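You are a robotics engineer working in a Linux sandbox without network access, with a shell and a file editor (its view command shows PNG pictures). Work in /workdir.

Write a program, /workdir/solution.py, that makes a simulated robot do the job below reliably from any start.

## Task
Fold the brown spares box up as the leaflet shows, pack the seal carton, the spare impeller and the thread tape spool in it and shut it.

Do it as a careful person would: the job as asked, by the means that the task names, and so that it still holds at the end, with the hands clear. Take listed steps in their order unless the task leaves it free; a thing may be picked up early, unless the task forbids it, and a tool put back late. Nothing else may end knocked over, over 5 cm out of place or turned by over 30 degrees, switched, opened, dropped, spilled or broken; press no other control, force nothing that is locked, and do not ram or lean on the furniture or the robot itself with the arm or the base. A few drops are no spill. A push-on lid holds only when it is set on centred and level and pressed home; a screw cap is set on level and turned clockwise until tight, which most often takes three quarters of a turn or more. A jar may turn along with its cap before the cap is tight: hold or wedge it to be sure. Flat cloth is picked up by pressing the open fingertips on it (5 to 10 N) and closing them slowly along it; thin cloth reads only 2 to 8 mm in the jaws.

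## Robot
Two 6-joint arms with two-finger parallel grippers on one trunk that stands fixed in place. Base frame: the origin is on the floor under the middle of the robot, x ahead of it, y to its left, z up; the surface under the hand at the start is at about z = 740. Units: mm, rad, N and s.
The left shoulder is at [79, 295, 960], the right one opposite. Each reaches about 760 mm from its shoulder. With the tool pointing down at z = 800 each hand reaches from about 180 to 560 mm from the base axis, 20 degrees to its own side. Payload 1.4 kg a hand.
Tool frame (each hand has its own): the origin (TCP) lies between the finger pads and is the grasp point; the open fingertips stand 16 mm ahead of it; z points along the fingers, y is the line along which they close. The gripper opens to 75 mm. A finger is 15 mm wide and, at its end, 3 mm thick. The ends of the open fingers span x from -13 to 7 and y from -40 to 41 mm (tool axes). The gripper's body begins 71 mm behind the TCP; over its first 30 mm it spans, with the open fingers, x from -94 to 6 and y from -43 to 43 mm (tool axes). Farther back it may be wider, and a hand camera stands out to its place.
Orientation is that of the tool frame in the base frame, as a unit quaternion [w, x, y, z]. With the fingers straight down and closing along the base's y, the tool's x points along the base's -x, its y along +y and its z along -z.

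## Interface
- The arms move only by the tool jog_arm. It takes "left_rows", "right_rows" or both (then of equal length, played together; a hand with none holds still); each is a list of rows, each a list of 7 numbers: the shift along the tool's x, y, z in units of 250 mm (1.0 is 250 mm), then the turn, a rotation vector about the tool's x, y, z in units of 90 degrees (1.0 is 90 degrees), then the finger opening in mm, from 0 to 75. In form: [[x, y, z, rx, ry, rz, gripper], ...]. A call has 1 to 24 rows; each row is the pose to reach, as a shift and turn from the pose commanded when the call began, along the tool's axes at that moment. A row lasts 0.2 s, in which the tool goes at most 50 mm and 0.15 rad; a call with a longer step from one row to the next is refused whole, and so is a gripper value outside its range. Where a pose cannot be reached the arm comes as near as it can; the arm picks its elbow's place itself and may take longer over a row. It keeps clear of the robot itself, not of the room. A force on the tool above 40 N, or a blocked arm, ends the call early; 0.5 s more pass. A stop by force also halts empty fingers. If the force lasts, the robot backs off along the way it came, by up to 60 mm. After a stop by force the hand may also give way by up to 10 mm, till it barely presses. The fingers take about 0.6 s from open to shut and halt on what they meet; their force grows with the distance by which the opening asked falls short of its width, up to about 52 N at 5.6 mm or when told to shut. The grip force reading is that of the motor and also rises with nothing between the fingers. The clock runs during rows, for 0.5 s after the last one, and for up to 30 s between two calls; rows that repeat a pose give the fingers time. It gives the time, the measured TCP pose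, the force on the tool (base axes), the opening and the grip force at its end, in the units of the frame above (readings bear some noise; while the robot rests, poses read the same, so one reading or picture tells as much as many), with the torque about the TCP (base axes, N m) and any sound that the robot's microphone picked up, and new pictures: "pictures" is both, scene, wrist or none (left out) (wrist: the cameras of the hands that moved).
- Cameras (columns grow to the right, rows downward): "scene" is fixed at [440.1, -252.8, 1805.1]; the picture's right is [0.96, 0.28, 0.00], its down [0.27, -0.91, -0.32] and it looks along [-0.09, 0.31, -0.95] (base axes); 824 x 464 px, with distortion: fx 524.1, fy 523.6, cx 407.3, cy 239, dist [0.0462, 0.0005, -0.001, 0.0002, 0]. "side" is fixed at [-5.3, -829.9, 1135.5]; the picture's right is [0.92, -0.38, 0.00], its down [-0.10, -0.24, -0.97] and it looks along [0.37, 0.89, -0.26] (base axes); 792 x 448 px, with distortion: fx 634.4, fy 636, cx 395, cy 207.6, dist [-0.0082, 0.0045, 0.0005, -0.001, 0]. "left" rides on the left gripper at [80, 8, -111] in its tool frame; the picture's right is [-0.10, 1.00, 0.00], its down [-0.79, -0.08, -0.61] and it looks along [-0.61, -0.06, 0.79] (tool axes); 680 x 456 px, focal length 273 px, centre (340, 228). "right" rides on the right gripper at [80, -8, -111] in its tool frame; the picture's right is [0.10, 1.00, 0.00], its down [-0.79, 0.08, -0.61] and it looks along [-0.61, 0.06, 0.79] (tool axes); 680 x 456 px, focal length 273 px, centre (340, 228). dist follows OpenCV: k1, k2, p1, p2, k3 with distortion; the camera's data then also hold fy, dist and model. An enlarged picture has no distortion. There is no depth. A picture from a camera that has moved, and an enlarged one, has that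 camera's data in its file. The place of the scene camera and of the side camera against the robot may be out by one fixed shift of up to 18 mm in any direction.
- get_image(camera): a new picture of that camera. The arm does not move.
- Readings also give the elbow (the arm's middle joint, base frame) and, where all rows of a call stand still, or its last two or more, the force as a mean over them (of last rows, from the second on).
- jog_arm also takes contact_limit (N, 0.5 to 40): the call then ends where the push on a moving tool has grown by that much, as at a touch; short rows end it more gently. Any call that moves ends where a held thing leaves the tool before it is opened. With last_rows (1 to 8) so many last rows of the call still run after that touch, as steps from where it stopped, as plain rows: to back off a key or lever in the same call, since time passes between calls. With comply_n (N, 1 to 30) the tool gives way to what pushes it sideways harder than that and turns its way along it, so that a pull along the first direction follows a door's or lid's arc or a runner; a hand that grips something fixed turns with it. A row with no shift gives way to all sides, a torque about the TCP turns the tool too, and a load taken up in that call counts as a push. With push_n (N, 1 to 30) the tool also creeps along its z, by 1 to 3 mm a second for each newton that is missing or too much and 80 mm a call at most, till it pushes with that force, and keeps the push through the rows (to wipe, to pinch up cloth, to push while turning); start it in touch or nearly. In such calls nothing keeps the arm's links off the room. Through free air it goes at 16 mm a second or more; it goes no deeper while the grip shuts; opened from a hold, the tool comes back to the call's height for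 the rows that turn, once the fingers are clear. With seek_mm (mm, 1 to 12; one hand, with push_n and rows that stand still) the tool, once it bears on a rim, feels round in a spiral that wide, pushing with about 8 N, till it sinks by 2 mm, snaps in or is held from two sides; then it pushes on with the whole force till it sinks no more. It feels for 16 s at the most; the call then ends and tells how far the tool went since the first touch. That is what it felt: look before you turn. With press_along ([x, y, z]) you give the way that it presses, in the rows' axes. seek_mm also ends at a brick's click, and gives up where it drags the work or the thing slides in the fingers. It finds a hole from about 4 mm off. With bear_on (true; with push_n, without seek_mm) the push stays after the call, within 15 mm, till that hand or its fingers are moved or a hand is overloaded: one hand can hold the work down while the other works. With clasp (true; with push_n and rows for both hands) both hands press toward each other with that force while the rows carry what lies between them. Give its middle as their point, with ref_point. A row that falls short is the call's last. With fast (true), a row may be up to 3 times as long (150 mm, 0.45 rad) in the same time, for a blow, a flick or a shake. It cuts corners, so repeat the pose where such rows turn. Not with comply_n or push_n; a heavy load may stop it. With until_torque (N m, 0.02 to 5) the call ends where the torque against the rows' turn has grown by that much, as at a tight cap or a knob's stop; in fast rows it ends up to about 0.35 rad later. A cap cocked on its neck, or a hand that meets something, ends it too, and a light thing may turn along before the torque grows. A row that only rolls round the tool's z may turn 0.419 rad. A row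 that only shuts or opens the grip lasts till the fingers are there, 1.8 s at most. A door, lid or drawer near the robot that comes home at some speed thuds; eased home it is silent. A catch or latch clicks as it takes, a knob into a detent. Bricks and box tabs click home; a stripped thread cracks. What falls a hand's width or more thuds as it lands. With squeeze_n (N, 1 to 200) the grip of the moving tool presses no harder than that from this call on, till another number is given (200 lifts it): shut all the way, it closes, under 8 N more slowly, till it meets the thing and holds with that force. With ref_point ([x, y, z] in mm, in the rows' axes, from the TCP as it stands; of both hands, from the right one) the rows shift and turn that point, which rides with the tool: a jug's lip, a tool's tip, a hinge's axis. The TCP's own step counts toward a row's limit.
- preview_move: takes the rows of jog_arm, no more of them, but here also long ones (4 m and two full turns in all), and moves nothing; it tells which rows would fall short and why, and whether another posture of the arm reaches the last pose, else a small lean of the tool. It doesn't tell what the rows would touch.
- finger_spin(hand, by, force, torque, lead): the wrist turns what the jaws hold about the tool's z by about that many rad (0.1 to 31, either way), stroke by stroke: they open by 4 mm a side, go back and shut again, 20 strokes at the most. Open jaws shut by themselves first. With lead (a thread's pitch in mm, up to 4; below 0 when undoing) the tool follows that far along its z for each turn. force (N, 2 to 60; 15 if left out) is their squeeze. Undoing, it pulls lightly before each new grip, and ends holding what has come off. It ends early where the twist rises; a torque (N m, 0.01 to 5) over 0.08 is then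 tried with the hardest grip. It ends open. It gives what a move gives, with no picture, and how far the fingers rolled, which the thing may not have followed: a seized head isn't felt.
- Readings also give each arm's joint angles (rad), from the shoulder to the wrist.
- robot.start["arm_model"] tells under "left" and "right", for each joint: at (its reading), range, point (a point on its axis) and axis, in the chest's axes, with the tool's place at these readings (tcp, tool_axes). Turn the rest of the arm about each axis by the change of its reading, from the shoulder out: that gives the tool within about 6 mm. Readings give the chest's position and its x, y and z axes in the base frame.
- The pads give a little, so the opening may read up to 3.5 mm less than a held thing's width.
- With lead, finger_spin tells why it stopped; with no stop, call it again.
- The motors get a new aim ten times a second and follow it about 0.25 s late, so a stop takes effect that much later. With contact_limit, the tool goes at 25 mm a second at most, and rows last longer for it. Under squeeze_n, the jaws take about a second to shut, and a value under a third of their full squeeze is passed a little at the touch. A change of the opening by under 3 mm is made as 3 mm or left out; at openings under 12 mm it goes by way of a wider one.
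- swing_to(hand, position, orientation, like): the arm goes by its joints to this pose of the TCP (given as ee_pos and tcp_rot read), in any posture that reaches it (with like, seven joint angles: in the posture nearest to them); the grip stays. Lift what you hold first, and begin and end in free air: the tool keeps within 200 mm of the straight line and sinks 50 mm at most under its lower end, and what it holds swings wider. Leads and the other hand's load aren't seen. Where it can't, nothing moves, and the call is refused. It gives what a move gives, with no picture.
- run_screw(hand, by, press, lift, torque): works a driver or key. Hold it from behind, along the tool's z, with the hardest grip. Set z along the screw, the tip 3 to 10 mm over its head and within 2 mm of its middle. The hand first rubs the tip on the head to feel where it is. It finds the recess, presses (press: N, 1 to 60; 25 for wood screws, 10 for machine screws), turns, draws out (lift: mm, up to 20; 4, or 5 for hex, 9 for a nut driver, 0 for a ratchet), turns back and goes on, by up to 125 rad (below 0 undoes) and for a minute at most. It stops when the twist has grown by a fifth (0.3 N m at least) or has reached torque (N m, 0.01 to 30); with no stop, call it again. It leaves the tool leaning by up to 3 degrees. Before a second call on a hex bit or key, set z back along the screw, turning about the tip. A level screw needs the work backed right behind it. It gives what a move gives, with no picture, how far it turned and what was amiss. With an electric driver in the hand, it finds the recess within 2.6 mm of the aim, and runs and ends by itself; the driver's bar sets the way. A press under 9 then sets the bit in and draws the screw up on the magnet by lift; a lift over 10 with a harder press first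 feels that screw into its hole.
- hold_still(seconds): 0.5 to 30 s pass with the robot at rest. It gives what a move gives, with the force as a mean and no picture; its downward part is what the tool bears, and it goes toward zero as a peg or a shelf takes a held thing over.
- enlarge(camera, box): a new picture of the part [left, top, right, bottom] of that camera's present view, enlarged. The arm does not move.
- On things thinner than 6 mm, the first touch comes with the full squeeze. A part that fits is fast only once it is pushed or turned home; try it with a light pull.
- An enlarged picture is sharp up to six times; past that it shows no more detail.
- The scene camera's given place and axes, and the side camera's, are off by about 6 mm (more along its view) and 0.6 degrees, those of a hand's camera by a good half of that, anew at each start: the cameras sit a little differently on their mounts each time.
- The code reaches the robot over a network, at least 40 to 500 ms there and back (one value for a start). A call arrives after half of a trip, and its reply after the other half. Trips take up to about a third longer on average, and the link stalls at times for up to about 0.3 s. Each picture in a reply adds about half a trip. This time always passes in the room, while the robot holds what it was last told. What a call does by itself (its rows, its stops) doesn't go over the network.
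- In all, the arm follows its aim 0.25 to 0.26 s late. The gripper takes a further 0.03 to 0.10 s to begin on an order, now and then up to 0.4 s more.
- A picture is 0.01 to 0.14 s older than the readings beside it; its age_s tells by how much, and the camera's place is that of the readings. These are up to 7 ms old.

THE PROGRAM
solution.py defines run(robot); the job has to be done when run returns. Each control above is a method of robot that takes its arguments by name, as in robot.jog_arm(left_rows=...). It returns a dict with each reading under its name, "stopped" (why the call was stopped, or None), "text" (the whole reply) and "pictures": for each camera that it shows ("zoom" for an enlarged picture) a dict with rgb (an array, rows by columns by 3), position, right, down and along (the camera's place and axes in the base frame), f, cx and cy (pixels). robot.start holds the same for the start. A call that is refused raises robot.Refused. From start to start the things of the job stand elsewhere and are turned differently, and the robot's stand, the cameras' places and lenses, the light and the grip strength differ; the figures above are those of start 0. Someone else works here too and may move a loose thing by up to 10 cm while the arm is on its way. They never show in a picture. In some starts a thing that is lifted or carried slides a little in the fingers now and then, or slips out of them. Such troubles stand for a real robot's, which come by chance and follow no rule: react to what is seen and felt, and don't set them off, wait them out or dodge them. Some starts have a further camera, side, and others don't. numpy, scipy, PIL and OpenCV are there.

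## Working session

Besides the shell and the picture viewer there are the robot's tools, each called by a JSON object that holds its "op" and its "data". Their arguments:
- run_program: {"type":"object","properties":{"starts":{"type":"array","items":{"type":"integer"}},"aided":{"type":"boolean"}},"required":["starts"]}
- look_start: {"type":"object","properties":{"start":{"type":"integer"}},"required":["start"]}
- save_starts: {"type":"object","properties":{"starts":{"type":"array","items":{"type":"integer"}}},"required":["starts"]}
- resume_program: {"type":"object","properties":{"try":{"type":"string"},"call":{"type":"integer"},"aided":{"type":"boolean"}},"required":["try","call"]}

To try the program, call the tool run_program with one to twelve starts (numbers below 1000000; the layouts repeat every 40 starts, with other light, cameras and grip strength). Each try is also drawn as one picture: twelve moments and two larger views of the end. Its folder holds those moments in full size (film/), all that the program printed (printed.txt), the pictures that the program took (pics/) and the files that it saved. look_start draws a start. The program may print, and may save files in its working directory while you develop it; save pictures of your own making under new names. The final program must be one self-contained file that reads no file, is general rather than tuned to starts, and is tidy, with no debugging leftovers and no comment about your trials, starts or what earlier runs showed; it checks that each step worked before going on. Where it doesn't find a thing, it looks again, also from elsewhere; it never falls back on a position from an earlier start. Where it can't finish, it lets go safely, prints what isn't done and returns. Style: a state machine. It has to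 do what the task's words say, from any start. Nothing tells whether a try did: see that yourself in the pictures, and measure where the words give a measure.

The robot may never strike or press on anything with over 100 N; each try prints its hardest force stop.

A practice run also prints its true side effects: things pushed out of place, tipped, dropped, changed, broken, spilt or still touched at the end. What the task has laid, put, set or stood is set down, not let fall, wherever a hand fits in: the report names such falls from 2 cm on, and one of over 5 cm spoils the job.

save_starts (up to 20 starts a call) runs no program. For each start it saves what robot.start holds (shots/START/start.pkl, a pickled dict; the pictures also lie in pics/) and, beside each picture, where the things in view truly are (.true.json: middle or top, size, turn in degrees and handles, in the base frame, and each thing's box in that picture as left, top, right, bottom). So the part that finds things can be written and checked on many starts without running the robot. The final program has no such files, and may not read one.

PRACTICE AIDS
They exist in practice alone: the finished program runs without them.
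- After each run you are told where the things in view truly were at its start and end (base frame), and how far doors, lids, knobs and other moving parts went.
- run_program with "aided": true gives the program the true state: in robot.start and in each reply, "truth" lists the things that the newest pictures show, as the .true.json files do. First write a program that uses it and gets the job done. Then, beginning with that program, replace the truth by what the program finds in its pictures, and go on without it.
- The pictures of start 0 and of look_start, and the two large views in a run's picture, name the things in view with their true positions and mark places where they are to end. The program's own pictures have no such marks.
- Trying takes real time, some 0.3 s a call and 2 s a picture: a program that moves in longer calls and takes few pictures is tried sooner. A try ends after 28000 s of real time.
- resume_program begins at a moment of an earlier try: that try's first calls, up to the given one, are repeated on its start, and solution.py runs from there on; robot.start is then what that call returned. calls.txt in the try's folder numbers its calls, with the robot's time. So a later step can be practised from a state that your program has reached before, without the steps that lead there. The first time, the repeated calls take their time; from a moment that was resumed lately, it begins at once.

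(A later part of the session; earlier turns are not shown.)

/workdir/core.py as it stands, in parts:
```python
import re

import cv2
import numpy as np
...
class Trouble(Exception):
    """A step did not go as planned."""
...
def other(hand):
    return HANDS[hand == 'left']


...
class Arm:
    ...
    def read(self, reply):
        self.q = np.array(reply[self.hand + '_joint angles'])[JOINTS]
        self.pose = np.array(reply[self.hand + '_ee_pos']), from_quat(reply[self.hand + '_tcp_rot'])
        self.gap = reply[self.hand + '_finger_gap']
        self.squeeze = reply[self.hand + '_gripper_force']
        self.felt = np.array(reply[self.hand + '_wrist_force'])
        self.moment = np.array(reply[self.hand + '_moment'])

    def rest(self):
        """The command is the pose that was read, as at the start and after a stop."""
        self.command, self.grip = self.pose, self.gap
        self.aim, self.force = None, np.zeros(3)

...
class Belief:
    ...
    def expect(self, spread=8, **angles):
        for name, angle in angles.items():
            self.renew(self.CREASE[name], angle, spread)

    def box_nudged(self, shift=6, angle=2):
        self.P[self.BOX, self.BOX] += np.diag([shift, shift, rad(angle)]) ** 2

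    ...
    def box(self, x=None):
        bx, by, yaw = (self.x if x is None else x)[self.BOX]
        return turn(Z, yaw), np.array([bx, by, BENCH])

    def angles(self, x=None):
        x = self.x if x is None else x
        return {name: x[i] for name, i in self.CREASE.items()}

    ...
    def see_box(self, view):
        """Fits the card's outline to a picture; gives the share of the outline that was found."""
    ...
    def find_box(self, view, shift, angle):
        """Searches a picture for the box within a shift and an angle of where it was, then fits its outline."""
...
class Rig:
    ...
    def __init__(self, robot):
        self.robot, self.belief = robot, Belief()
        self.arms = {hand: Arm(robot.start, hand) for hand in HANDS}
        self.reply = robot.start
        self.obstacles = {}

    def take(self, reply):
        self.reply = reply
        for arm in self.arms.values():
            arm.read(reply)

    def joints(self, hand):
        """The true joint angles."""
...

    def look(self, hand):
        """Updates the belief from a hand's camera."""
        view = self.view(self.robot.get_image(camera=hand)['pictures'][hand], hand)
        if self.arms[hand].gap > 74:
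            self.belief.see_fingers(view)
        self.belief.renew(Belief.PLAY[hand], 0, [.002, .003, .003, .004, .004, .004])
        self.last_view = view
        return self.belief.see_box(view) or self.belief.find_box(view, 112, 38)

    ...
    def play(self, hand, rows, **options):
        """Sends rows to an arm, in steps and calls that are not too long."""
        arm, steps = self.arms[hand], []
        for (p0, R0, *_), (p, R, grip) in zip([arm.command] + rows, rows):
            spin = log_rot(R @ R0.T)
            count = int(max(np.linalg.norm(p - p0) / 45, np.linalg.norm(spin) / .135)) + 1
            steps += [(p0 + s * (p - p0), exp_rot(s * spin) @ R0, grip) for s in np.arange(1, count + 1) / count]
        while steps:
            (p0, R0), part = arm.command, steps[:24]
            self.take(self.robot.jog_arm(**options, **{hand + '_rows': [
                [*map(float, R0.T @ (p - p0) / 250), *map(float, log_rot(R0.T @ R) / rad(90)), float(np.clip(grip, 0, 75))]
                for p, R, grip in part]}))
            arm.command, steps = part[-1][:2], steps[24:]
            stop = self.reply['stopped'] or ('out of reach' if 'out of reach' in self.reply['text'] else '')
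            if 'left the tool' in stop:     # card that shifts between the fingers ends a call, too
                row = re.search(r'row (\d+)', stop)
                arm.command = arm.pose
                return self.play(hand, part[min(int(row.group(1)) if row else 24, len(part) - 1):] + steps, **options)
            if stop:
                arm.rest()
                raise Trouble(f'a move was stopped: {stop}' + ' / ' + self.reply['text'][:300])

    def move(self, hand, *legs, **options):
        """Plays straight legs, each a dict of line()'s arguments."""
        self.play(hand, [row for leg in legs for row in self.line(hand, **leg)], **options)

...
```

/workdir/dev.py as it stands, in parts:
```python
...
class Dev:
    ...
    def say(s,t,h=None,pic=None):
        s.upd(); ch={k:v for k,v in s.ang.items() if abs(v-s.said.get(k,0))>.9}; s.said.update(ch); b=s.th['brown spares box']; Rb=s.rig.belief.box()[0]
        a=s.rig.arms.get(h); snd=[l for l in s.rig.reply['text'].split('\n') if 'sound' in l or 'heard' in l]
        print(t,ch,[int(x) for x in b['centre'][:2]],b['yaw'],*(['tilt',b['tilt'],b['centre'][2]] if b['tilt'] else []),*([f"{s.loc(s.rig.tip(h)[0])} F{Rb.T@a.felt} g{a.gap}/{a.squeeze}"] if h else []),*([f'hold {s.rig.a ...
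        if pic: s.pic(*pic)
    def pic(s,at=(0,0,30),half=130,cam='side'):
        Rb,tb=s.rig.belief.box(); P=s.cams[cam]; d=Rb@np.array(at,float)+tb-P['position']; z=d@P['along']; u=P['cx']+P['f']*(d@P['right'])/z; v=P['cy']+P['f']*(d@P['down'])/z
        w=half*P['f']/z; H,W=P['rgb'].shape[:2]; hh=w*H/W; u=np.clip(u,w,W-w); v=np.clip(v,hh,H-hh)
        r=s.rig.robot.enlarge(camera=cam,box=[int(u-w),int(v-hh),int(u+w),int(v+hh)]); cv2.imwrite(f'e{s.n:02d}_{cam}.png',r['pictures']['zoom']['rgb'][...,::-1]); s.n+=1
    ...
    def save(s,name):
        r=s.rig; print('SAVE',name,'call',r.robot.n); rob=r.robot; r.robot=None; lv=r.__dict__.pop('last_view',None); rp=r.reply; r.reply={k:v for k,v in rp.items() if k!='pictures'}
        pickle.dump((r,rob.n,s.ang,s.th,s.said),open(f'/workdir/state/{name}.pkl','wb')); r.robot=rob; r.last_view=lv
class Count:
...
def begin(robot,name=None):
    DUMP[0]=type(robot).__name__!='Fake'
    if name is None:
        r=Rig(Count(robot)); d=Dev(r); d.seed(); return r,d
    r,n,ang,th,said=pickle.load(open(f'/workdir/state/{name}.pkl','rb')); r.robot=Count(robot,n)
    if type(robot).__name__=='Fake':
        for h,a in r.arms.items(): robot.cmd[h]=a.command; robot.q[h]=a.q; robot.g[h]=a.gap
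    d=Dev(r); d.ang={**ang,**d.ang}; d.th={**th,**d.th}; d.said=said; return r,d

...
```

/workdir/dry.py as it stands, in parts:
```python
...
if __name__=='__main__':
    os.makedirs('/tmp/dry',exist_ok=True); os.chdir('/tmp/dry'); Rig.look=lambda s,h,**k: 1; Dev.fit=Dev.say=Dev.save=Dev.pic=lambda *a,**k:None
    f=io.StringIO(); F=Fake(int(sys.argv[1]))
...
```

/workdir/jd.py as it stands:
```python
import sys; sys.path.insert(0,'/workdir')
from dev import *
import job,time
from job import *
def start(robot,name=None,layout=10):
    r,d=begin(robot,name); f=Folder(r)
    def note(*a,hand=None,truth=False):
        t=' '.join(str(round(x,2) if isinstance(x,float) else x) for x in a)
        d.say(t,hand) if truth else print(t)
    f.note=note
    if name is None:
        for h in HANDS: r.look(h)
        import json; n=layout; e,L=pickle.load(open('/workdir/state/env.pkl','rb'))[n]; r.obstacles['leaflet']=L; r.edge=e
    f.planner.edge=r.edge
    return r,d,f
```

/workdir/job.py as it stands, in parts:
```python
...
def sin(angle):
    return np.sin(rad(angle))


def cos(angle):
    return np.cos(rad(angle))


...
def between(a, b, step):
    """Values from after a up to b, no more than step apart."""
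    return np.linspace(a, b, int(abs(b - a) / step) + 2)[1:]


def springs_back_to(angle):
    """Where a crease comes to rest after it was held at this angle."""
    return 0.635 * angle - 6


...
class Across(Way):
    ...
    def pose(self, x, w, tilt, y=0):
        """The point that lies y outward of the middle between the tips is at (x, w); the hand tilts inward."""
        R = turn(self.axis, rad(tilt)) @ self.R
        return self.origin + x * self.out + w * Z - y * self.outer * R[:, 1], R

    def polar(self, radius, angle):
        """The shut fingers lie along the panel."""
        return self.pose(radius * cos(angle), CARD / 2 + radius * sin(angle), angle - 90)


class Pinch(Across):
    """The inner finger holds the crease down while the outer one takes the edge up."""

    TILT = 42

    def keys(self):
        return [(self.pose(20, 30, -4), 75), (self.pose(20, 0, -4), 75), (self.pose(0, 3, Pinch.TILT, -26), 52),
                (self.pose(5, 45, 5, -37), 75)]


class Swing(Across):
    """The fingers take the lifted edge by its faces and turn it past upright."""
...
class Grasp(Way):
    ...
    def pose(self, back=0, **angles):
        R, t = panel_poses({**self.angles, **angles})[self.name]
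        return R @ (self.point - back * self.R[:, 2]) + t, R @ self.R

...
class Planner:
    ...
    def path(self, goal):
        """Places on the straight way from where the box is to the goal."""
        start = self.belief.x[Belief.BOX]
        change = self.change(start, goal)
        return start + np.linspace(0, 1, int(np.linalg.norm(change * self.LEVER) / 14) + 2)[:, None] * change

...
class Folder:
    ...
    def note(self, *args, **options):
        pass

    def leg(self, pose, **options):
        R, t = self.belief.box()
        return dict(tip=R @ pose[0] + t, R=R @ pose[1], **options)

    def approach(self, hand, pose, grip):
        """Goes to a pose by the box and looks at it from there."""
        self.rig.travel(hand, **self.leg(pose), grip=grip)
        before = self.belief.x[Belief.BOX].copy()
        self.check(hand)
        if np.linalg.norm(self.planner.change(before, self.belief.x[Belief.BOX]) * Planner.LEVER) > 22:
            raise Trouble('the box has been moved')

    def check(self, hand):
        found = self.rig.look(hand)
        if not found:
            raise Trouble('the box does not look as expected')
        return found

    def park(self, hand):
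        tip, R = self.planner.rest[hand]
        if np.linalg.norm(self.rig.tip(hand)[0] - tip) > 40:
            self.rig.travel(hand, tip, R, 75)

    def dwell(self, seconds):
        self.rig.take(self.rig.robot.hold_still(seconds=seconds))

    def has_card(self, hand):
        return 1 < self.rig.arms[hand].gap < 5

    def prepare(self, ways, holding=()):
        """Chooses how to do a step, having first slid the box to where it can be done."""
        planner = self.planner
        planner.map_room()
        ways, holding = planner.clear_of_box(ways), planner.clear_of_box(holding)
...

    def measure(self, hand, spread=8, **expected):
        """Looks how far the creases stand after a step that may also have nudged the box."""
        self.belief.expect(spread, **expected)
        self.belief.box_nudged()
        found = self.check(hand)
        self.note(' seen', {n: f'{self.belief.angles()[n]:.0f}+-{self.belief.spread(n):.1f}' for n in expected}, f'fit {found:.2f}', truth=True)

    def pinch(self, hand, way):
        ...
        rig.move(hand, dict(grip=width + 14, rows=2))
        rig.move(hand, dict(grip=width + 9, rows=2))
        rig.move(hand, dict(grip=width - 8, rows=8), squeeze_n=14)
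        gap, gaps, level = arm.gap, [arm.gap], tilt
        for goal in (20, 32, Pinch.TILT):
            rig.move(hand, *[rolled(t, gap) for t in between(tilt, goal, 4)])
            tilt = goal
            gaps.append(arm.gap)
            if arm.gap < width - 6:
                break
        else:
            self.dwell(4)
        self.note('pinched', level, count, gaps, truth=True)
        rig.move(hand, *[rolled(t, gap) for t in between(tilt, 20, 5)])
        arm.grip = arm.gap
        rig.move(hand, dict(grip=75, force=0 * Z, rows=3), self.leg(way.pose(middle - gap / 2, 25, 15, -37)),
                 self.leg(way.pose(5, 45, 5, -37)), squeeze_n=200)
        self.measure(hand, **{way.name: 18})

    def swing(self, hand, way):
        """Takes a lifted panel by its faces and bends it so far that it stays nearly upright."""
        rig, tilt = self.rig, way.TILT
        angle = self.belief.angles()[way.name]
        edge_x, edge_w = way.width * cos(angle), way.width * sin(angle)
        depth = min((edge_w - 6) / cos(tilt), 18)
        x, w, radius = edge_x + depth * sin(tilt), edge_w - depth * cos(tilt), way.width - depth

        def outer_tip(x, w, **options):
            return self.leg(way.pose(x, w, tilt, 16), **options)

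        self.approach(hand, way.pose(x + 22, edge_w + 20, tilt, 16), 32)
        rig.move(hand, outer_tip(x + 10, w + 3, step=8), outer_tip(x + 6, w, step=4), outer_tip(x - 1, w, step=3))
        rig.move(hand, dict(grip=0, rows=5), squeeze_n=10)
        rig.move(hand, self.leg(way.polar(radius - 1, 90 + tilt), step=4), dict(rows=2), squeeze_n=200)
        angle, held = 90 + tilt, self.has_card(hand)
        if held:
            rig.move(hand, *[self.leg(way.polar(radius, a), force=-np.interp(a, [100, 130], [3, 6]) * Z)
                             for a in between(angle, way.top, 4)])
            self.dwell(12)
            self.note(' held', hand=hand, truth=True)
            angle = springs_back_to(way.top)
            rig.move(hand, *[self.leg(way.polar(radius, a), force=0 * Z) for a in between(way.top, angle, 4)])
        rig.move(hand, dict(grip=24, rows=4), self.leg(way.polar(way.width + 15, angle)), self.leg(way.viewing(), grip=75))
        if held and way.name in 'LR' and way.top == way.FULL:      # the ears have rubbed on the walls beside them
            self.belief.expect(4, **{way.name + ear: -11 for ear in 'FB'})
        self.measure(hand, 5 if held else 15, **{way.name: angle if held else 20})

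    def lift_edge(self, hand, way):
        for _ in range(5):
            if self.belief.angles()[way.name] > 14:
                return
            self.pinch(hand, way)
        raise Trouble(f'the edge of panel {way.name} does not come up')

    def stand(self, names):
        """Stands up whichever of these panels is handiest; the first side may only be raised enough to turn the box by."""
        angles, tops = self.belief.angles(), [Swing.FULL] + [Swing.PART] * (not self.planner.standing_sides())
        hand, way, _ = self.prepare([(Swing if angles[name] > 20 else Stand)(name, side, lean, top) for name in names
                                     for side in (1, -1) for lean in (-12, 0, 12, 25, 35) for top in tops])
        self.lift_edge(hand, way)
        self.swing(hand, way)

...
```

{"op": "resume_program", "data": {"try": "054_start10", "call": 353, "aided": true}}

```text
start 10: the program ran to its end; ended at 819 s after 44 calls; force stops 0; side effects: none; picture: runs/055_start10/film.png
truly, at the start (base frame, mm): brown spares box middle [392.0, -16.0, 741.0], turned 45.0 degrees; seal carton middle [253.0, -260.0, 752.0], turned 23.0 degrees; brown spares box inside top [391.0, -15.0, 743.0], turned 45.0 degrees; spare impeller middle [469.0, -253.0, 751.0], turned -74.0 degrees; thread tape spool middle [620.0, -203.0, 749.0], turned -129.0 degrees; brown spares box left back ear middle [246.0, -31.0, 741.0], turned to 0.0 degrees (shut 90.0, open 0.0); brown spares box back wall middle [326.0, 50.0, 741.0], turned to -0.0 degrees (shut 90.0, open 0.0); brown spares box left front ear middle [377.0, -162.0, 741.0], turned to -0.0 degrees (shut 90.0, open 0.0); brown spares box left lid wing middle [188.0, 43.0, 741.0], turned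 to 0.0 degrees (shut 90.0, open 0.0); brown spares box lid middle [263.0, 113.0, 741.0], turned to -0.0 degrees (shut 90.0, open 0.0); brown spares box left side middle [311.0, -97.0, 741.0], turned to -0.0 degrees (shut 90.0, open 0.0); brown spares box lid flap middle [203.0, 173.0, 741.0], turned to 0.0 degrees (shut 90.0, open 0.0); brown spares box right back ear middle [407.0, 130.0, 741.0], turned to 0.0 degrees (shut 90.0, open 0.0); brown spares box right lid wing middle [333.0, 188.0, 741.0], turned to 0.0 degrees (shut 90.0, open 0.0); brown spares box front wall middle [459.0, -83.0, 741.0], turned to -0.0 degrees (shut 90.0, open 0.0); brown spares box wall top middle [481.0, -105.0, 741.0], turned to -0.0 degrees (shut 90.0, open 0.0)
truly, at the end (base frame, mm): brown spares box middle [387.0, 38.0, 741.0], turned 6.0 degrees; seal carton middle [253.0, -260.0, 752.0], turned 23.0 degrees; brown spares box inside top [387.0, 40.0, 743.0], turned 6.0 degrees; spare impeller middle [469.0, -253.0, 751.0], turned -74.0 degrees; thread tape spool middle [620.0, -203.0, 749.0], turned -129.0 degrees; brown spares box wall top middle [394.0, -25.0, 797.0], turned to 80.8 degrees (shut 90.0, open 0.0); brown spares box inner wall middle [393.0, -21.0, 770.0], turned to 98.4 degrees (shut 90.0, open 0.0); brown spares box front wall middle [394.0, -28.0, 769.0], turned to 89.6 degrees (shut 90.0, open 0.0); brown spares box lid middle [368.0, 221.0, 742.0], turned to -0.0 degrees (shut 90.0, open 0.0); brown spares box back wall middle [377.0, 132.0, 742.0], turned to 0.0 degrees (shut 90.0, open 0.0); brown spares box left front ear middle [336.0, -31.0, 770.0], turned to 89.6 degrees (shut 90.0, open 0.0); brown spares box right back ear middle [437.0, 109.0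, 769.0], turned to 87.1 degrees (shut 90.0, open 0.0); brown spares box left back ear middle [323.0, 97.0, 770.0], turned to 87.1 degrees (shut 90.0, open 0.0); brown spares box right lid wing middle [469.0, 234.0, 742.0], turned to 0.2 degrees (shut 90.0, open 0.0); brown spares box left side middle [300.0, 29.0, 769.0], turned to 89.0 degrees (shut 90.0, open 0.0); brown spares box right side middle [473.0, 47.0, 769.0], turned to 89.5 degrees (shut 90.0, open 0.0)
truly, parts that move: brown spares box left back ear turns from 90 (shut) to 0 (open) degrees: 0 at the start, 0 to 87.2 on the way, 87.1 at the end; brown spares box back wall turns from 90 (shut) to 0 (open) degrees: -0 at the start, -0.6 to 3.1 on the way, 0 at the end; brown spares box left front ear turns from 90 (shut) to 0 (open) degrees: -0 at the start, -0 to 89.6 on the way, 89.6 at the end; brown spares box left lid wing turns from 90 (shut) to 0 (open) degrees: 0 at the start, 0 to 0.2 on the way, 0.2 at the end; brown spares box lid turns from 90 (shut) to 0 (open) degrees: -0 at the start, -0 to 0.4 on the way, -0 at the end; brown spares box left side turns from 90 (shut) to 0 (open) degrees: -0 at the start, -0 to 90 on the way, 89 at the end; brown spares box lid flap turns from 90 (shut) to 0 (open) degrees: 0 at the start, 0 to 0.1 on the way, 0.1 at the end; brown spares box right back ear turns from 90 (shut) to 0 (open) degrees: 0 at the start, 0 to 87.2 on the way, 87.1 at the end
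begin {} [386, 38] 6.0 [  -3.9 -121.9  106.6] F[-0.7  0.4 -1.1] g74.8/0.1 hold 11.7
 roll [ 45  85 -20  30   2   1] [-1.2  5.6  1.1] {'F': 55.9, 'T': 56.5, 'I': 22.2} [386, 38] 6.0 [ -1.2 -87.   76.1] F[-1.3 -1.9 -0.4] g30.2/0.2 hold 10.3
 roll [ 65  92 -18  55   2   2] [-2.6  5.  -0.2] {'F': 70.6, 'T': 64.6, 'I': 25.1} [386, 38] 6.0 [ -2.6 -69.5  65.4] F[ 0.3 -1.6  0.6] g55.0/0.0 hold 10.6
 roll [ 85  98 -12  56   2   3] [-3.4  3.3 -2.7] {'LF': 89.2, 'L': 86.6, 'F': 86.2, 'T': 72.0, 'RF': 89.2, 'I': 28.4} [386, 38] 6.0 [ -3.4 -47.2  50.1] F[-0.5 -1.9  1.5] g55.0/0.0 hold 10.5
 roll [ 90 115  -4  50   1   4] [-3.4  0.9 -2.6] {'L': 88.2, 'T': 83.0, 'R': 88.2, 'I': 36.0} [386, 38] 6.0 [ -3.4 -45.4  37.2] F[-2.  -1.2  2.8] g49.2/1.7 hold 10.6
 roll [ 90 135   0  40   0   4] [-4.1 -0.8 -2.5] {'L': 89.9, 'F': 88.7, 'T': 96.1, 'R': 89.9, 'I': 39.1} [386, 38] 6.0 [ -4.1 -49.9  26.9] F[-2.3 -1.8  4.5] g39.8/0.4 hold 11.4
 down {'T': 97.1, 'I': 55.0} [386, 38] 6.0 [ -1.9 -52.6   9.6] F[ 0.2 -0.5  3.1] g34.4/1.3 hold 11.0
  # 379 stopped in row 10 (right hand): the held thing left the tool; the commanded pose is now the measured one
 shut {'L': 89.0, 'T': 79.5, 'I': 99.6} [387, 38] 6.0 [  0.9 -62.9  12.4] F[ 1.4 -0.1  0.3] g12.2/0.5 hold 1.0
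  # 384 heard: click, click
8 {'F': 89.7, 'T': 80.7} [387, 38] 6.0 [  1.9 -63.3  11.7] F[1.  0.4 0. ] g8.8/22.7 hold 0.4
4 {} [387, 38] 6.0 [  1.9 -63.3  11.8] F[-0.3  0.4  0.2] g8.4/51.7 hold 0.9
open {'I': 98.4} [387, 38] 6.0 [  0.2 -64.5  78.5] F[-0.2 -0.7 -1.4] g74.4/0.0 hold 0.6
 seen {'F': '88+-0.9', 'T': '88+-4.0', 'I': '92+-4.0'} fit 0.99 {} [387, 38] 6.0
SAVE rolled call 397
```

```bash
cd /workdir
python3 - <<'E'
s=open('core.py').read()
old=s[s.index("            if 'left the tool' in stop:"):s.index("    def move(self, hand")]
new='''            if not stop:
                continue
            second = self.arms[other(hand)]     # a stop sets the commands of both arms to their poses
            wanted, arm.command, second.command = second.command, arm.pose, second.pose
            if 'left the tool' not in stop:     # which is also said of card that shifts between the fingers
                arm.rest()
                second.rest()
                raise Trouble(f'a move was stopped: {stop}')
            if second.force.any():
                self.play(second.hand, [(*wanted, second.grip)] * 2)
            row = re.search(r'row (\\d+)', stop)
            steps = part[min(int(row.group(1)) if row else 24, len(part) - 1):] + steps

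'''
s=s.replace(old,new)
s=s.replace("""        self.reply = reply
        for arm in self.arms.values():
            arm.read(reply)
""","""        self.reply = reply
        self.clicks += reply['text'].partition('heard:')[2].count('click')
        for arm in self.arms.values():
            arm.read(reply)
""").replace("""        self.obstacles = {}

    def take""","""        self.obstacles, self.clicks = {}, 0

    def take""")
open('core.py','w').write(s)
s=open('dev.py').read()
s=s.replace("r.robot=Count(robot,n)\n","r.robot=Count(robot,n); r.__dict__.setdefault('clicks',0)\n")
open('dev.py','w').write(s)
E
cat > solution.py <<'E'
import sys; sys.path.insert(0,'/workdir')
from jd import *
def run(robot):
    r,d,f=start(robot,'rolled'); B=r.belief; B.expect(.5,F=89.6,T=81,I=98.4)
    a=r.arms['left']; a.command=a.pose; a.aim=None
    for i in range(3):
        left=[n for n in('RW','LW','flap') if B.angles()[n]<75]
        if not left: break
        f.stand(left); d.pic((0,150,30),160); d.save(f'wing{i}')
E
time python3 dry.py 10 v | tail -30 | cut -c1-300
```

```text
calls 71 ["plan left ('flap', -1, 12, 0, 149) None", "slide left ('L', 1, 0) [420.  40.] 25.88", "plan left ('RW', -1, 12, 0, 149) None", "slide right ('L', 1, 0) [520. -60.] 45.88", "plan left ('LW', 1, 0, 0, 149) None", '']
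real	0m3.030s
user	0m2.598s
sys	0m0.518s
```

{"op": "resume_program", "data": {"try": "055_start10", "call": 397, "aided": true}}

```text
start 10: the program crashed; ended at 910 s after 45 calls; force stops 0; side effects: none; picture: runs/056_start10/film.png
truly, at the start (base frame, mm): brown spares box middle [392.0, -16.0, 741.0], turned 45.0 degrees; seal carton middle [253.0, -260.0, 752.0], turned 23.0 degrees; brown spares box inside top [391.0, -15.0, 743.0], turned 45.0 degrees; spare impeller middle [469.0, -253.0, 751.0], turned -74.0 degrees; thread tape spool middle [620.0, -203.0, 749.0], turned -129.0 degrees; brown spares box left back ear middle [246.0, -31.0, 741.0], turned to 0.0 degrees (shut 90.0, open 0.0); brown spares box back wall middle [326.0, 50.0, 741.0], turned to -0.0 degrees (shut 90.0, open 0.0); brown spares box left front ear middle [377.0, -162.0, 741.0], turned to -0.0 degrees (shut 90.0, open 0.0); brown spares box left lid wing middle [188.0, 43.0, 741.0], turned to 0.0 degrees (shut 90.0, open 0.0); brown spares box lid middle [263.0, 113.0, 741.0], turned to -0.0 degrees (shut 90.0, open 0.0); brown spares box left side middle [311.0, -97.0, 741.0], turned to -0.0 degrees (shut 90.0, open 0.0); brown spares box lid flap middle [203.0, 173.0, 741.0], turned to 0.0 degrees (shut 90.0, open 0.0); brown spares box right back ear middle [407.0, 130.0, 741.0], turned to 0.0 degrees (shut 90.0, open 0.0); brown spares box right lid wing middle [333.0, 188.0, 741.0], turned to 0.0 degrees (shut 90.0, open 0.0); brown spares box front wall middle [459.0, -83.0, 741.0], turned to -0.0 degrees (shut 90.0, open 0.0); brown spares box wall top middle [481.0, -105.0, 741.0], turned to -0.0 degrees (shut 90.0, open 0.0)
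truly, at the end (base frame, mm): brown spares box middle [382.0, -18.0, 741.0], turned 4.0 degrees; seal carton middle [253.0, -260.0, 752.0], turned 23.0 degrees; brown spares box inside top [382.0, -16.0, 743.0], turned 4.0 degrees; spare impeller middle [469.0, -253.0, 751.0], turned -74.0 degrees; thread tape spool middle [620.0, -203.0, 749.0], turned -129.0 degrees; brown spares box lid flap middle [364.0, 245.0, 755.0], turned to 36.5 degrees (shut 90.0, open 0.0); brown spares box lid middle [369.0, 165.0, 742.0], turned to 0.0 degrees (shut 90.0, open 0.0); brown spares box left lid wing middle [267.0, 161.0, 742.0], turned to 0.2 degrees (shut 90.0, open 0.0); brown spares box right lid wing middle [471.0, 175.0, 742.0], turned to 0.2 degrees (shut 90.0, open 0.0); brown spares box back wall middle [376.0, 76.0, 741.0], turned to 0.0 degrees (shut 90.0, open 0.0); brown spares box left back ear middle [320.0, 43.0, 770.0], turned to 86.9 degrees (shut 90.0, open 0.0); brown spares box right back ear middle [435.0, 52.0, 769.0], turned to 85.8 degrees (shut 90.0, open 0.0); brown spares box left side middle [296.0, -24.0, 769.0], turned to 89.0 degrees (shut 90.0, open 0.0); brown spares box right side middle [469.0, -11.0, 769.0], turned to 89.5 degrees (shut 90.0, open 0.0); brown spares box wall top middle [387.0, -81.0, 797.0], turned to 80.8 degrees (shut 90.0, open 0.0); brown spares box inner wall middle [386.0, -77.0, 770.0], turned to 98.3 degrees (shut 90.0, open 0.0)
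truly, parts that move: brown spares box left back ear turns from 90 (shut) to 0 (open) degrees: 0 at the start, 0 to 87.1 on the way, 86.9 at the end; brown spares box back wall turns from 90 (shut) to 0 (open) degrees: -0 at the start, -0 to 2 on the way, 0 at the end; brown spares box left front ear turns from 90 (shut) to 0 (open) degrees: -0 at the start, -0 to 89.6 on the way, 89.6 at the end; brown spares box left lid wing turns from 90 (shut) to 0 (open) degrees: 0 at the start, 0 to 0.2 on the way, 0.2 at the end; brown spares box lid turns from 90 (shut) to 0 (open) degrees: -0 at the start, -0 to 3.2 on the way, 0 at the end; brown spares box left side turns from 90 (shut) to 0 (open) degrees: -0 at the start, -0 to 90 on the way, 89 at the end; brown spares box lid flap turns from 90 (shut) to 0 (open) degrees: 0 at the start, 0 to 44.8 on the way, 36.5 at the end; brown spares box right back ear turns from 90 (shut) to 0 (open) degrees: 0 at the start, 0 to 87.1 on the way, 85.8 at the end
plan left ('flap', -1, 12, 0, 149) None
pinched -3.5 1 [45.0, 43.2, 42.2, 40.0] {'flap': 44.8, 'RB': 87.0} [386, 32] 6.0
 seen {'flap': '16+-1.6'} fit 0.98 {'flap': 14.6} [387, 28] 6.0
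 seen {'flap': '17+-2.4'} fit 0.99 {'flap': 17.1} [389, 8] 6.0
SAVE wing0 call 429
plan left ('flap', -1, 12, 0, 149) None
  # 435 stopped in row 17 (left hand): the held thing left the tool; the commanded pose is now the measured one
 held {'flap': 36.6} [382, -18] 4.0 [ -1.4 203.9   6.8] F[-0.1  0.3  2.7] g0.0/40.4
Traceback (most recent call last):
  File "solution.py", line 9, in run
    f.stand(left); d.pic((0,150,30),160); d.save(f'wing{i}')
    ~~~~~~~^^^^^^
  File "/workdir/job.py", line 576, in stand
    self.swing(hand, way)
    ~~~~~~~~~~^^^^^^^^^^^
  File "/workdir/job.py", line 561, in swing
    self.measure(hand, 5 if held else 15, **{way.name: angle if held else 20})
    ~~~~~~~~~~~~^^^^^^^^^^^^^^^^^^^^^^^^^^^^^^^^^^^^^^^^^^^^^^^^^^^^^^^^^^^^^^
  File "/workdir/job.py", line 488, in measure
    found = self.check(hand)
  File "/workdir/job.py", line 417, in check
    raise Trouble('the box does not look as expected')
core.Trouble: the box does not look as expected
```

```bash
cd /workdir && cat relook.py; ls runs/056_start10/*.pkl; python3 relook.py runs/056_start10/look00[1-5]*.pkl
```

```text
import sys,glob; from dev import *
ims=[]
for fn in sys.argv[1:]:
    B,v,f=load_look(fn); x=B.x.copy(); g=B.see_box(v); print(fn[-12:],round(f,2),round(g,2),hasattr(v,'fit') and (len(v.fit[2]),round(v.fit[2].mean(),2)),(B.x-x)[42:45]*[1,1,57.3],{k:round(a) for k,a in B.angles().items() if abs(a)>1}); ims.append(cv2.resize(draw(v),(680,456)))
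ims=ims[:6]; ims+=[0*ims[0]]*(len(ims)%2); cv2.imwrite('m.png',np.vstack([np.hstack(ims[i:i+2]) for i in range(0,len(ims),2)]))
runs/056_start10/look000.pkl
runs/056_start10/look001.pkl
runs/056_start10/look002.pkl
runs/056_start10/look003.pkl
runs/056_start10/look004.pkl
runs/056_start10/look005X.pkl
/look001.pkl 0.98 0.98 (84, np.float64(0.98)) [ -1.1 -10.6  -0.2] {'R': 89, 'L': 86, 'RB': 86, 'RF': 87, 'LB': 87, 'LF': 88, 'F': 90, 'T': 81, 'I': 98, 'flap': 16}
/look002.pkl 1.0 1.0 (122, np.float64(1.0)) [ 0.1  0.1 -0. ] {'R': 89, 'L': 86, 'RB': 86, 'RF': 87, 'LB': 87, 'LF': 88, 'F': 89, 'T': 81, 'I': 98, 'flap': 15}
/look003.pkl 0.99 0.99 (102, np.float64(0.99)) [  2.7 -18.7  -0.1] {'R': 90, 'L': 86, 'RB': 86, 'RF': 87, 'LB': 87, 'LF': 88, 'F': 89, 'T': 81, 'I': 98, 'flap': 17}
/look004.pkl 1.0 1.0 (119, np.float64(1.0)) [-0.1 -0.8  0.1] {'R': 90, 'L': 86, 'RB': 86, 'RF': 87, 'LB': 87, 'LF': 88, 'F': 89, 'T': 81, 'I': 98, 'flap': 18}
look005X.pkl 0 0 (103, np.float64(0.51)) [0. 0. 0.] {'R': 90, 'L': 86, 'RB': 86, 'RF': 87, 'LB': 87, 'LF': 88, 'F': 89, 'T': 81, 'I': 98, 'flap': 89}
```

View /workdir/m.png

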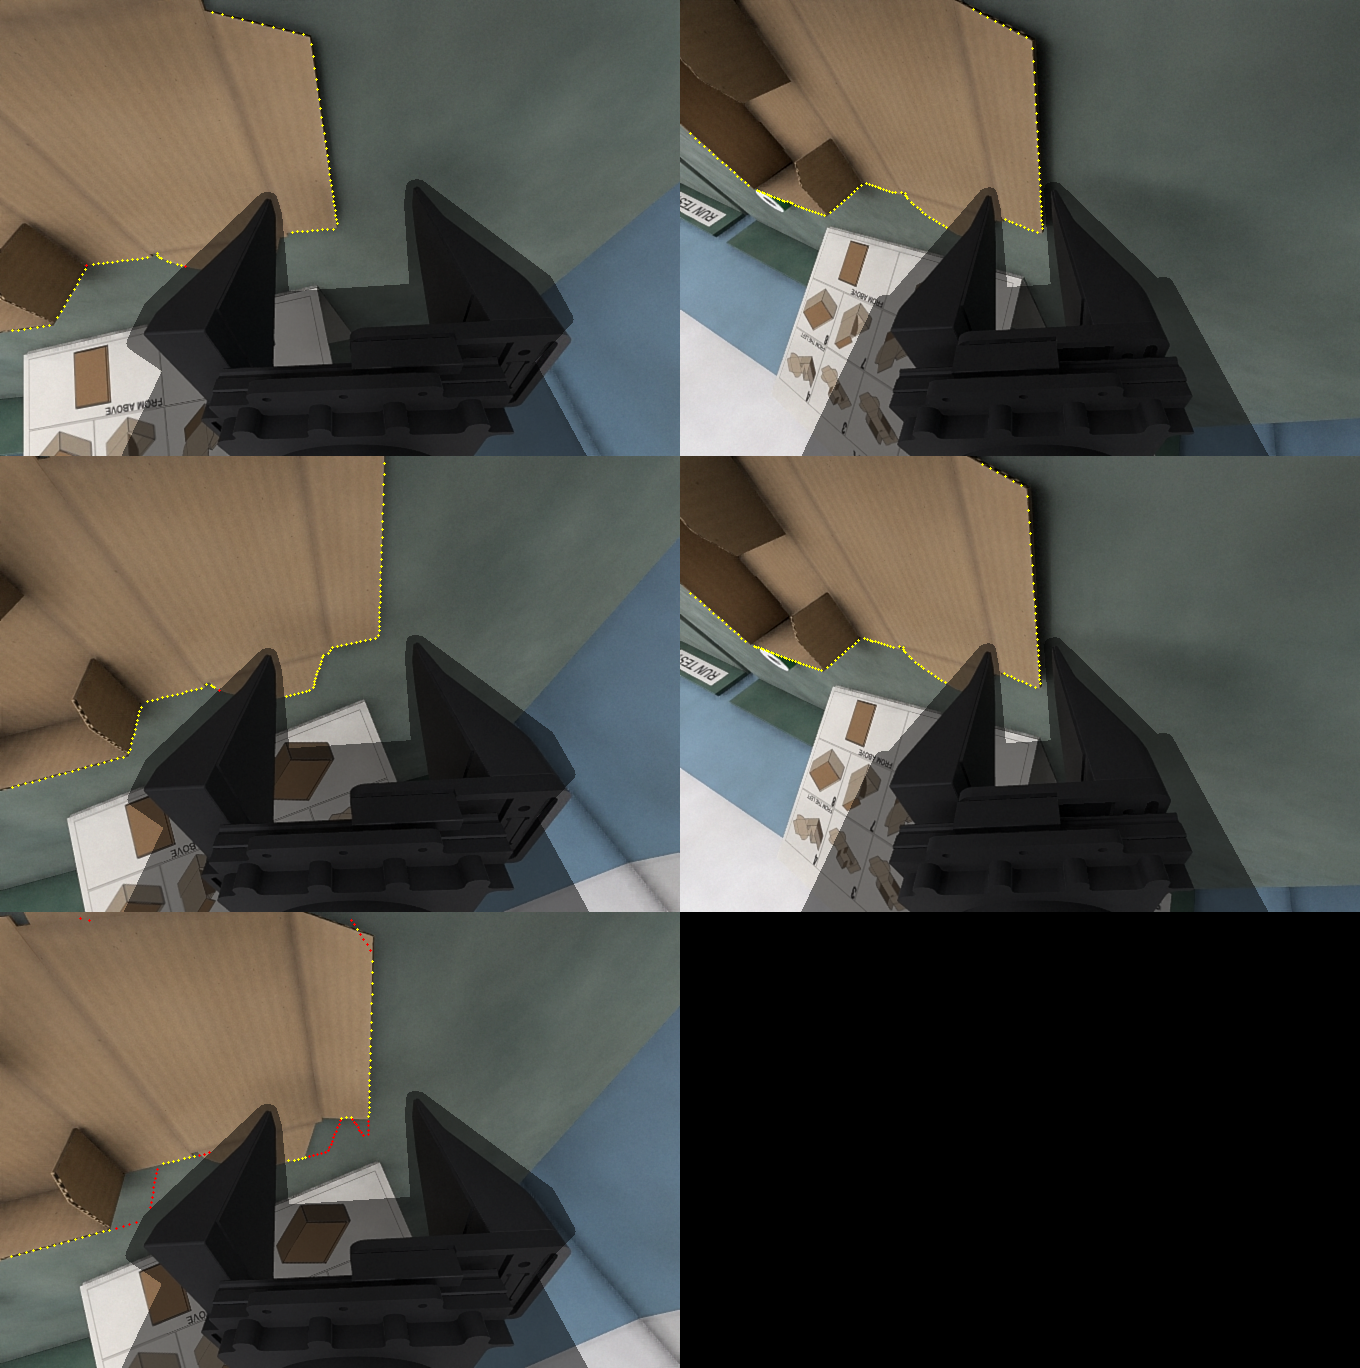

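```bash
cd /workdir && python3 - <<'E'
s=open('core.py').read()
s=s.replace('''        if not found:
            self.x, self.P = before
        return found

''','''        if not found:
            self.x, self.P = before
        return found

    def explain(self, view, guesses=({},)):
        """Takes that guess of crease angles with which the box best suits a picture; searches for the box if need be."""
        before, best = (self.x, self.P), (0, self.x, self.P)
        for search, guess in product((False, True), guesses):
            if best[0] > (.86 if search else .94):
                break
            self.x, self.P = before[0].copy(), before[1].copy()
            self.expect(**guess)
            found = self.find_box(view, 112, 38) if search else self.see_box(view)
            if found > best[0] + .02:
                best = found, self.x, self.P
        _, self.x, self.P = best
        return best[0]

''')
s=s.replace("import re\n","import re\nfrom itertools import product\n")
s=s.replace("def look(self, hand):","def look(self, hand, guesses=({},)):").replace("return self.belief.see_box(view) or self.belief.find_box(view, 112, 38)","return self.belief.explain(view, guesses)")
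open('core.py','w').write(s)
s=open('job.py').read()
s=s.replace('''    def check(self, hand):
        found = self.rig.look(hand)''','''    def check(self, hand, guesses=({},)):
        found = self.rig.look(hand, guesses)''')
s=s.replace('''    def measure(self, hand, spread=8, **expected):
        """Looks how far the creases stand after a step that may also have nudged the box."""
        self.belief.expect(spread, **expected)
        self.belief.box_nudged()
        found = self.check(hand)
''','''    def measure(self, hand, spread=8, otherwise=(), **expected):
        """Looks how far the creases stand after a step that may also have nudged the box."""
        self.belief.expect(spread, **expected)
        self.belief.box_nudged()
        found = self.check(hand, [{}, *otherwise])
''')
s=s.replace("""            if arm.gap < width - 6:
                break
        else:
            self.dwell(4)""","""            if arm.gap < width - 7:
                break
        else:
            self.dwell(6)""").replace("TILT = 42","TILT = 44")
s=s.replace("depth = min((edge_w - 6) / cos(tilt), 18)","depth = min((edge_w - 5) / cos(tilt), 20)\n        top = way.top if depth > 10 else 75       # a shallow hold only serves to raise the edge further")
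s=s.replace("""                             for a in between(angle, way.top, 4)])
            self.dwell(12)
            self.note(' held', hand=hand, truth=True)
            angle = springs_back_to(way.top)
            rig.move(hand, *[self.leg(way.polar(radius, a), force=0 * Z) for a in between(way.top, angle, 4)])""","""                             for a in between(angle, top, 4)])
            self.dwell(12 if top > 120 else 5)
            self.note(' held', depth, hand=hand, truth=True)
            angle = springs_back_to(top)
            rig.move(hand, *[self.leg(way.polar(radius, a), force=0 * Z) for a in between(top, angle, 4)])""")
s=s.replace("if held and way.name in 'LR' and way.top == way.FULL:","if held and way.name in 'LR' and top == way.FULL:")
s=s.replace("self.measure(hand, 5 if held else 15, **{way.name: angle if held else 20})","self.measure(hand, 6, [{way.name: a} for a in (20, 40, 62)], **{way.name: angle if held else 20})")
s=s.replace("""            if self.belief.angles()[way.name] > 14:""","""            if way.width * sin(self.belief.angles()[way.name]) > 12.5:""")
s=s.replace("[(Swing if angles[name] > 20 else Stand)","[(Swing if angles[name] > 17 else Stand)")
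open('job.py','w').write(s)
E
sed -i 's/Rig.look=lambda s,h,\*\*k: 1/Rig.look=lambda s,h,*a,**k: 1/' dry.py
cat > solution.py <<'E'
import sys; sys.path.insert(0,'/workdir')
from jd import *
def run(robot):
    r,d,f=start(robot,'rolled'); B=r.belief; B.expect(.5,F=89.6,T=81,I=98.4)
    a=r.arms['left']; a.command=a.pose; a.aim=None
    for i in range(7):
        left=[n for n in('RW','LW','flap') if B.angles()[n]<75]
        if not left: break
        f.stand(left); d.pic((0,150,30),160); d.save(f'wing{i}')
    d.save('wings')
E
time python3 dry.py 10 v | tail -30 | cut -c1-300
```

```text
calls 71 ["plan left ('flap', -1, 12, 0, 149) None", "slide left ('L', 1, 0) [420.  40.] 25.88", "plan left ('RW', -1, 12, 0, 149) None", "slide right ('L', 1, 0) [520. -60.] 45.88", "plan left ('LW', 1, 0, 0, 149) None", '']
real	0m3.024s
user	0m2.707s
sys	0m0.465s
```

{"op": "resume_program", "data": {"try": "055_start10", "call": 397, "aided": true}}

```text
start 10: the program crashed; ended at 998 s after 89 calls; force stops 0; side effects: sp box right dust is still touched; picture: runs/057_start10/film.png
truly, at the start (base frame, mm): brown spares box middle [392.0, -16.0, 741.0], turned 45.0 degrees; seal carton middle [253.0, -260.0, 752.0], turned 23.0 degrees; brown spares box inside top [391.0, -15.0, 743.0], turned 45.0 degrees; spare impeller middle [469.0, -253.0, 751.0], turned -74.0 degrees; thread tape spool middle [620.0, -203.0, 749.0], turned -129.0 degrees; brown spares box left back ear middle [246.0, -31.0, 741.0], turned to 0.0 degrees (shut 90.0, open 0.0); brown spares box back wall middle [326.0, 50.0, 741.0], turned to -0.0 degrees (shut 90.0, open 0.0); brown spares box left front ear middle [377.0, -162.0, 741.0], turned to -0.0 degrees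 (shut 90.0, open 0.0); brown spares box left lid wing middle [188.0, 43.0, 741.0], turned to 0.0 degrees (shut 90.0, open 0.0); brown spares box lid middle [263.0, 113.0, 741.0], turned to -0.0 degrees (shut 90.0, open 0.0); brown spares box left side middle [311.0, -97.0, 741.0], turned to -0.0 degrees (shut 90.0, open 0.0); brown spares box lid flap middle [203.0, 173.0, 741.0], turned to 0.0 degrees (shut 90.0, open 0.0); brown spares box right back ear middle [407.0, 130.0, 741.0], turned to 0.0 degrees (shut 90.0, open 0.0); brown spares box right lid wing middle [333.0, 188.0, 741.0], turned to 0.0 degrees (shut 90.0, open 0.0); brown spares box front wall middle [459.0, -83.0, 741.0], turned to -0.0 degrees (shut 90.0, open 0.0); brown spares box wall top middle [481.0, -105.0, 741.0], turned to -0.0 degrees (shut 90.0, open 0.0)
truly, at the end (base frame, mm): brown spares box middle [396.0, 20.0, 742.0], turned 29.0 degrees; seal carton middle [253.0, -260.0, 752.0], turned 23.0 degrees; brown spares box inside top [395.0, 22.0, 743.0], turned 29.0 degrees; spare impeller middle [469.0, -253.0, 751.0], turned -74.0 degrees; thread tape spool middle [620.0, -203.0, 749.0], turned -129.0 degrees; brown spares box right lid wing middle [387.0, 228.0, 758.0], turned to 54.5 degrees (shut 90.0, open 0.0); brown spares box lid middle [307.0, 180.0, 742.0], turned to -0.4 degrees (shut 90.0, open 0.0); brown spares box lid flap middle [277.0, 234.0, 764.0], turned to 88.4 degrees (shut 90.0, open 0.0); brown spares box right back ear middle [415.0, 105.0, 770.0], turned to 86.8 degrees (shut 90.0, open 0.0); brown spares box back wall middle [350.0, 102.0, 742.0], turned to 0.1 degrees (shut 90.0, open 0.0); brown spares box right side middle [472.0, 62.0, 769.0],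 turned to 89.4 degrees (shut 90.0, open 0.0); brown spares box left back ear middle [314.0, 48.0, 770.0], turned to 86.8 degrees (shut 90.0, open 0.0); brown spares box left lid wing middle [216.0, 133.0, 742.0], turned to 1.2 degrees (shut 90.0, open 0.0); brown spares box inner wall middle [425.0, -32.0, 770.0], turned to 98.3 degrees (shut 90.0, open 0.0); brown spares box left side middle [320.0, -22.0, 769.0], turned to 88.8 degrees (shut 90.0, open 0.0); brown spares box wall top middle [427.0, -36.0, 797.0], turned to 80.9 degrees (shut 90.0, open 0.0)
truly, parts that move: brown spares box left back ear turns from 90 (shut) to 0 (open) degrees: 0 at the start, 0 to 87.1 on the way, 86.8 at the end; brown spares box back wall turns from 90 (shut) to 0 (open) degrees: -0 at the start, -0.3 to 0.4 on the way, 0.1 at the end; brown spares box left front ear turns from 90 (shut) to 0 (open) degrees: -0 at the start, -0 to 89.6 on the way, 89.6 at the end; brown spares box left lid wing turns from 90 (shut) to 0 (open) degrees: 0 at the start, 0 to 1.2 on the way, 1.2 at the end; brown spares box lid turns from 90 (shut) to 0 (open) degrees: -0 at the start, -0.9 to 0.6 on the way, -0.4 at the end; brown spares box left side turns from 90 (shut) to 0 (open) degrees: -0 at the start, -0 to 89 on the way, 88.8 at the end; brown spares box lid flap turns from 90 (shut) to 0 (open) degrees: 0 at the start, 0 to 148.6 on the way, 88.4 at the end; brown spares box right back ear turns from 90 (shut) to 0 (open) degrees: 0 at the start, 0 to 87.1 on the way, 86.8 at the end
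plan left ('flap', -1, 12, 0, 149) None
pinched -2.0 4 [44.4, 42.6, 41.6, 41.2] {'flap': 46.7, 'RB': 87.0} [387, 31] 6.0
 seen {'flap': '20+-1.5'} fit 0.99 {'flap': 18.6} [387, 28] 6.0
 held 11.47 {'flap': 148.6} [387, 28] 6.0 [  3.3 209.8  24.1] F[-1.2  1.2  4.9] g1.8/48.1
 seen {'flap': '91+-1.1'} fit 1.00 {'flap': 88.7} [388, 31] 6.0
SAVE wing0 call 438
slide left ('L', 1, 0) [420.  40.] 25.51
 seen {} fit 0.96 {} [428, 38] 26.0
plan left ('RW', -1, 12, 0, 149) None
pinched -2.5 3 [44.8, 43.4, 41.8, 40.0] {'LB': 86.8, 'RW': 47.8} [423, 35] 26.0
 seen {'RW': '19+-1.1'} fit 0.98 {'RW': 19.4} [422, 34] 27.0
 seen {'RW': '17+-2.0'} fit 0.98 {} [410, 26] 29.0
SAVE wing1 call 477
plan left ('RW', -1, 0, 0, 149) None
 held 9.18 {'LW': 1.2, 'RW': 54.5} [396, 20] 29.0 [ 91.6 195.8  37.2] F[ 1.4 -1.4  0.3] g2.6/51.5
Traceback (most recent call last):
  File "solution.py", line 9, in run
    f.stand(left); d.pic((0,150,30),160); d.save(f'wing{i}')
    ~~~~~~~^^^^^^
  File "/workdir/job.py", line 577, in stand
    self.swing(hand, way)
    ~~~~~~~~~~^^^^^^^^^^^
  File "/workdir/job.py", line 558, in swing
    rig.move(hand, *[self.leg(way.polar(radius, a), force=0 * Z) for a in between(top, angle, 4)])
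    ~~~~~~~~^^^^^^^^^^^^^^^^^^^^^^^^^^^^^^^^^^^^^^^^^^^^^^^^^^^^^^^^^^^^^^^^^^^^^^^^^^^^^^^^^^^^^^
  File "/workdir/core.py", line 689, in move
    self.play(hand, [row for leg in legs for row in self.line(hand, **leg)], **options)
                                                    ~~~~~~~~~^^^^^^^^^^^^^
  File "/workdir/core.py", line 656, in line
    raise Trouble(f'the {hand} hand cannot reach {t.round()}')
core.Trouble: the left hand cannot reach [403. 253. 771.]
```

```bash
cd /workdir && cat > solution.py <<'E'
import sys; sys.path.insert(0,'/workdir')
from jd import *
def run(robot):
    r,d,f=start(robot,'wing1'); B=r.belief; hand='left'; way=Swing('RW',-1,12,149); tilt=-25
    def outer_tip(x, w, **o): return f.leg(way.pose(x, w, tilt, 16), **o)
    def wp(): cv2.imwrite(f'e{d.n:02d}_w.png',r.robot.enlarge(camera=hand,box=[240,130,440,264])['pictures']['zoom']['rgb'][...,::-1]); d.n+=1
    angle=19.4
    edge_x, edge_w = way.width * cos(angle), way.width * sin(angle)
    depth = min((edge_w - 5) / cos(tilt), 20)
    x, w, radius = edge_x + depth * sin(tilt), edge_w - depth * cos(tilt), way.width - depth
    f.approach(hand, way.pose(x + 22, edge_w + 20, tilt, 16), 32); print(B.angles()['RW'],x,w,radius,B.x[42:45]); d.say('above',hand)
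    r.move(hand, outer_tip(x + 10, w + 3, step=8), outer_tip(x + 6, w, step=4), outer_tip(x - 1, w, step=3)); d.say('under',hand); print(way.pose(x-1,w,tilt,16)[0]); wp(); d.pic((120,198,15),60)
    r.move(hand, dict(grip=0, rows=5), squeeze_n=10); d.say('shut',hand); wp(); d.pic((120,198,15),60)
    r.move(hand, f.leg(way.polar(radius - 1, 90 + tilt), step=4), dict(rows=2), squeeze_n=200); d.say('risen',hand); wp(); d.pic((120,198,15),60)
E
python3 dry.py 10 v | tail -30 | cut -c1-300
```

```text
calls 9 ['16.828327387820373 38.594873697579686 5.0 34.65792370574141 [406.3  29.8   0.5]', '[105.1 198.   13. ]', '']
```

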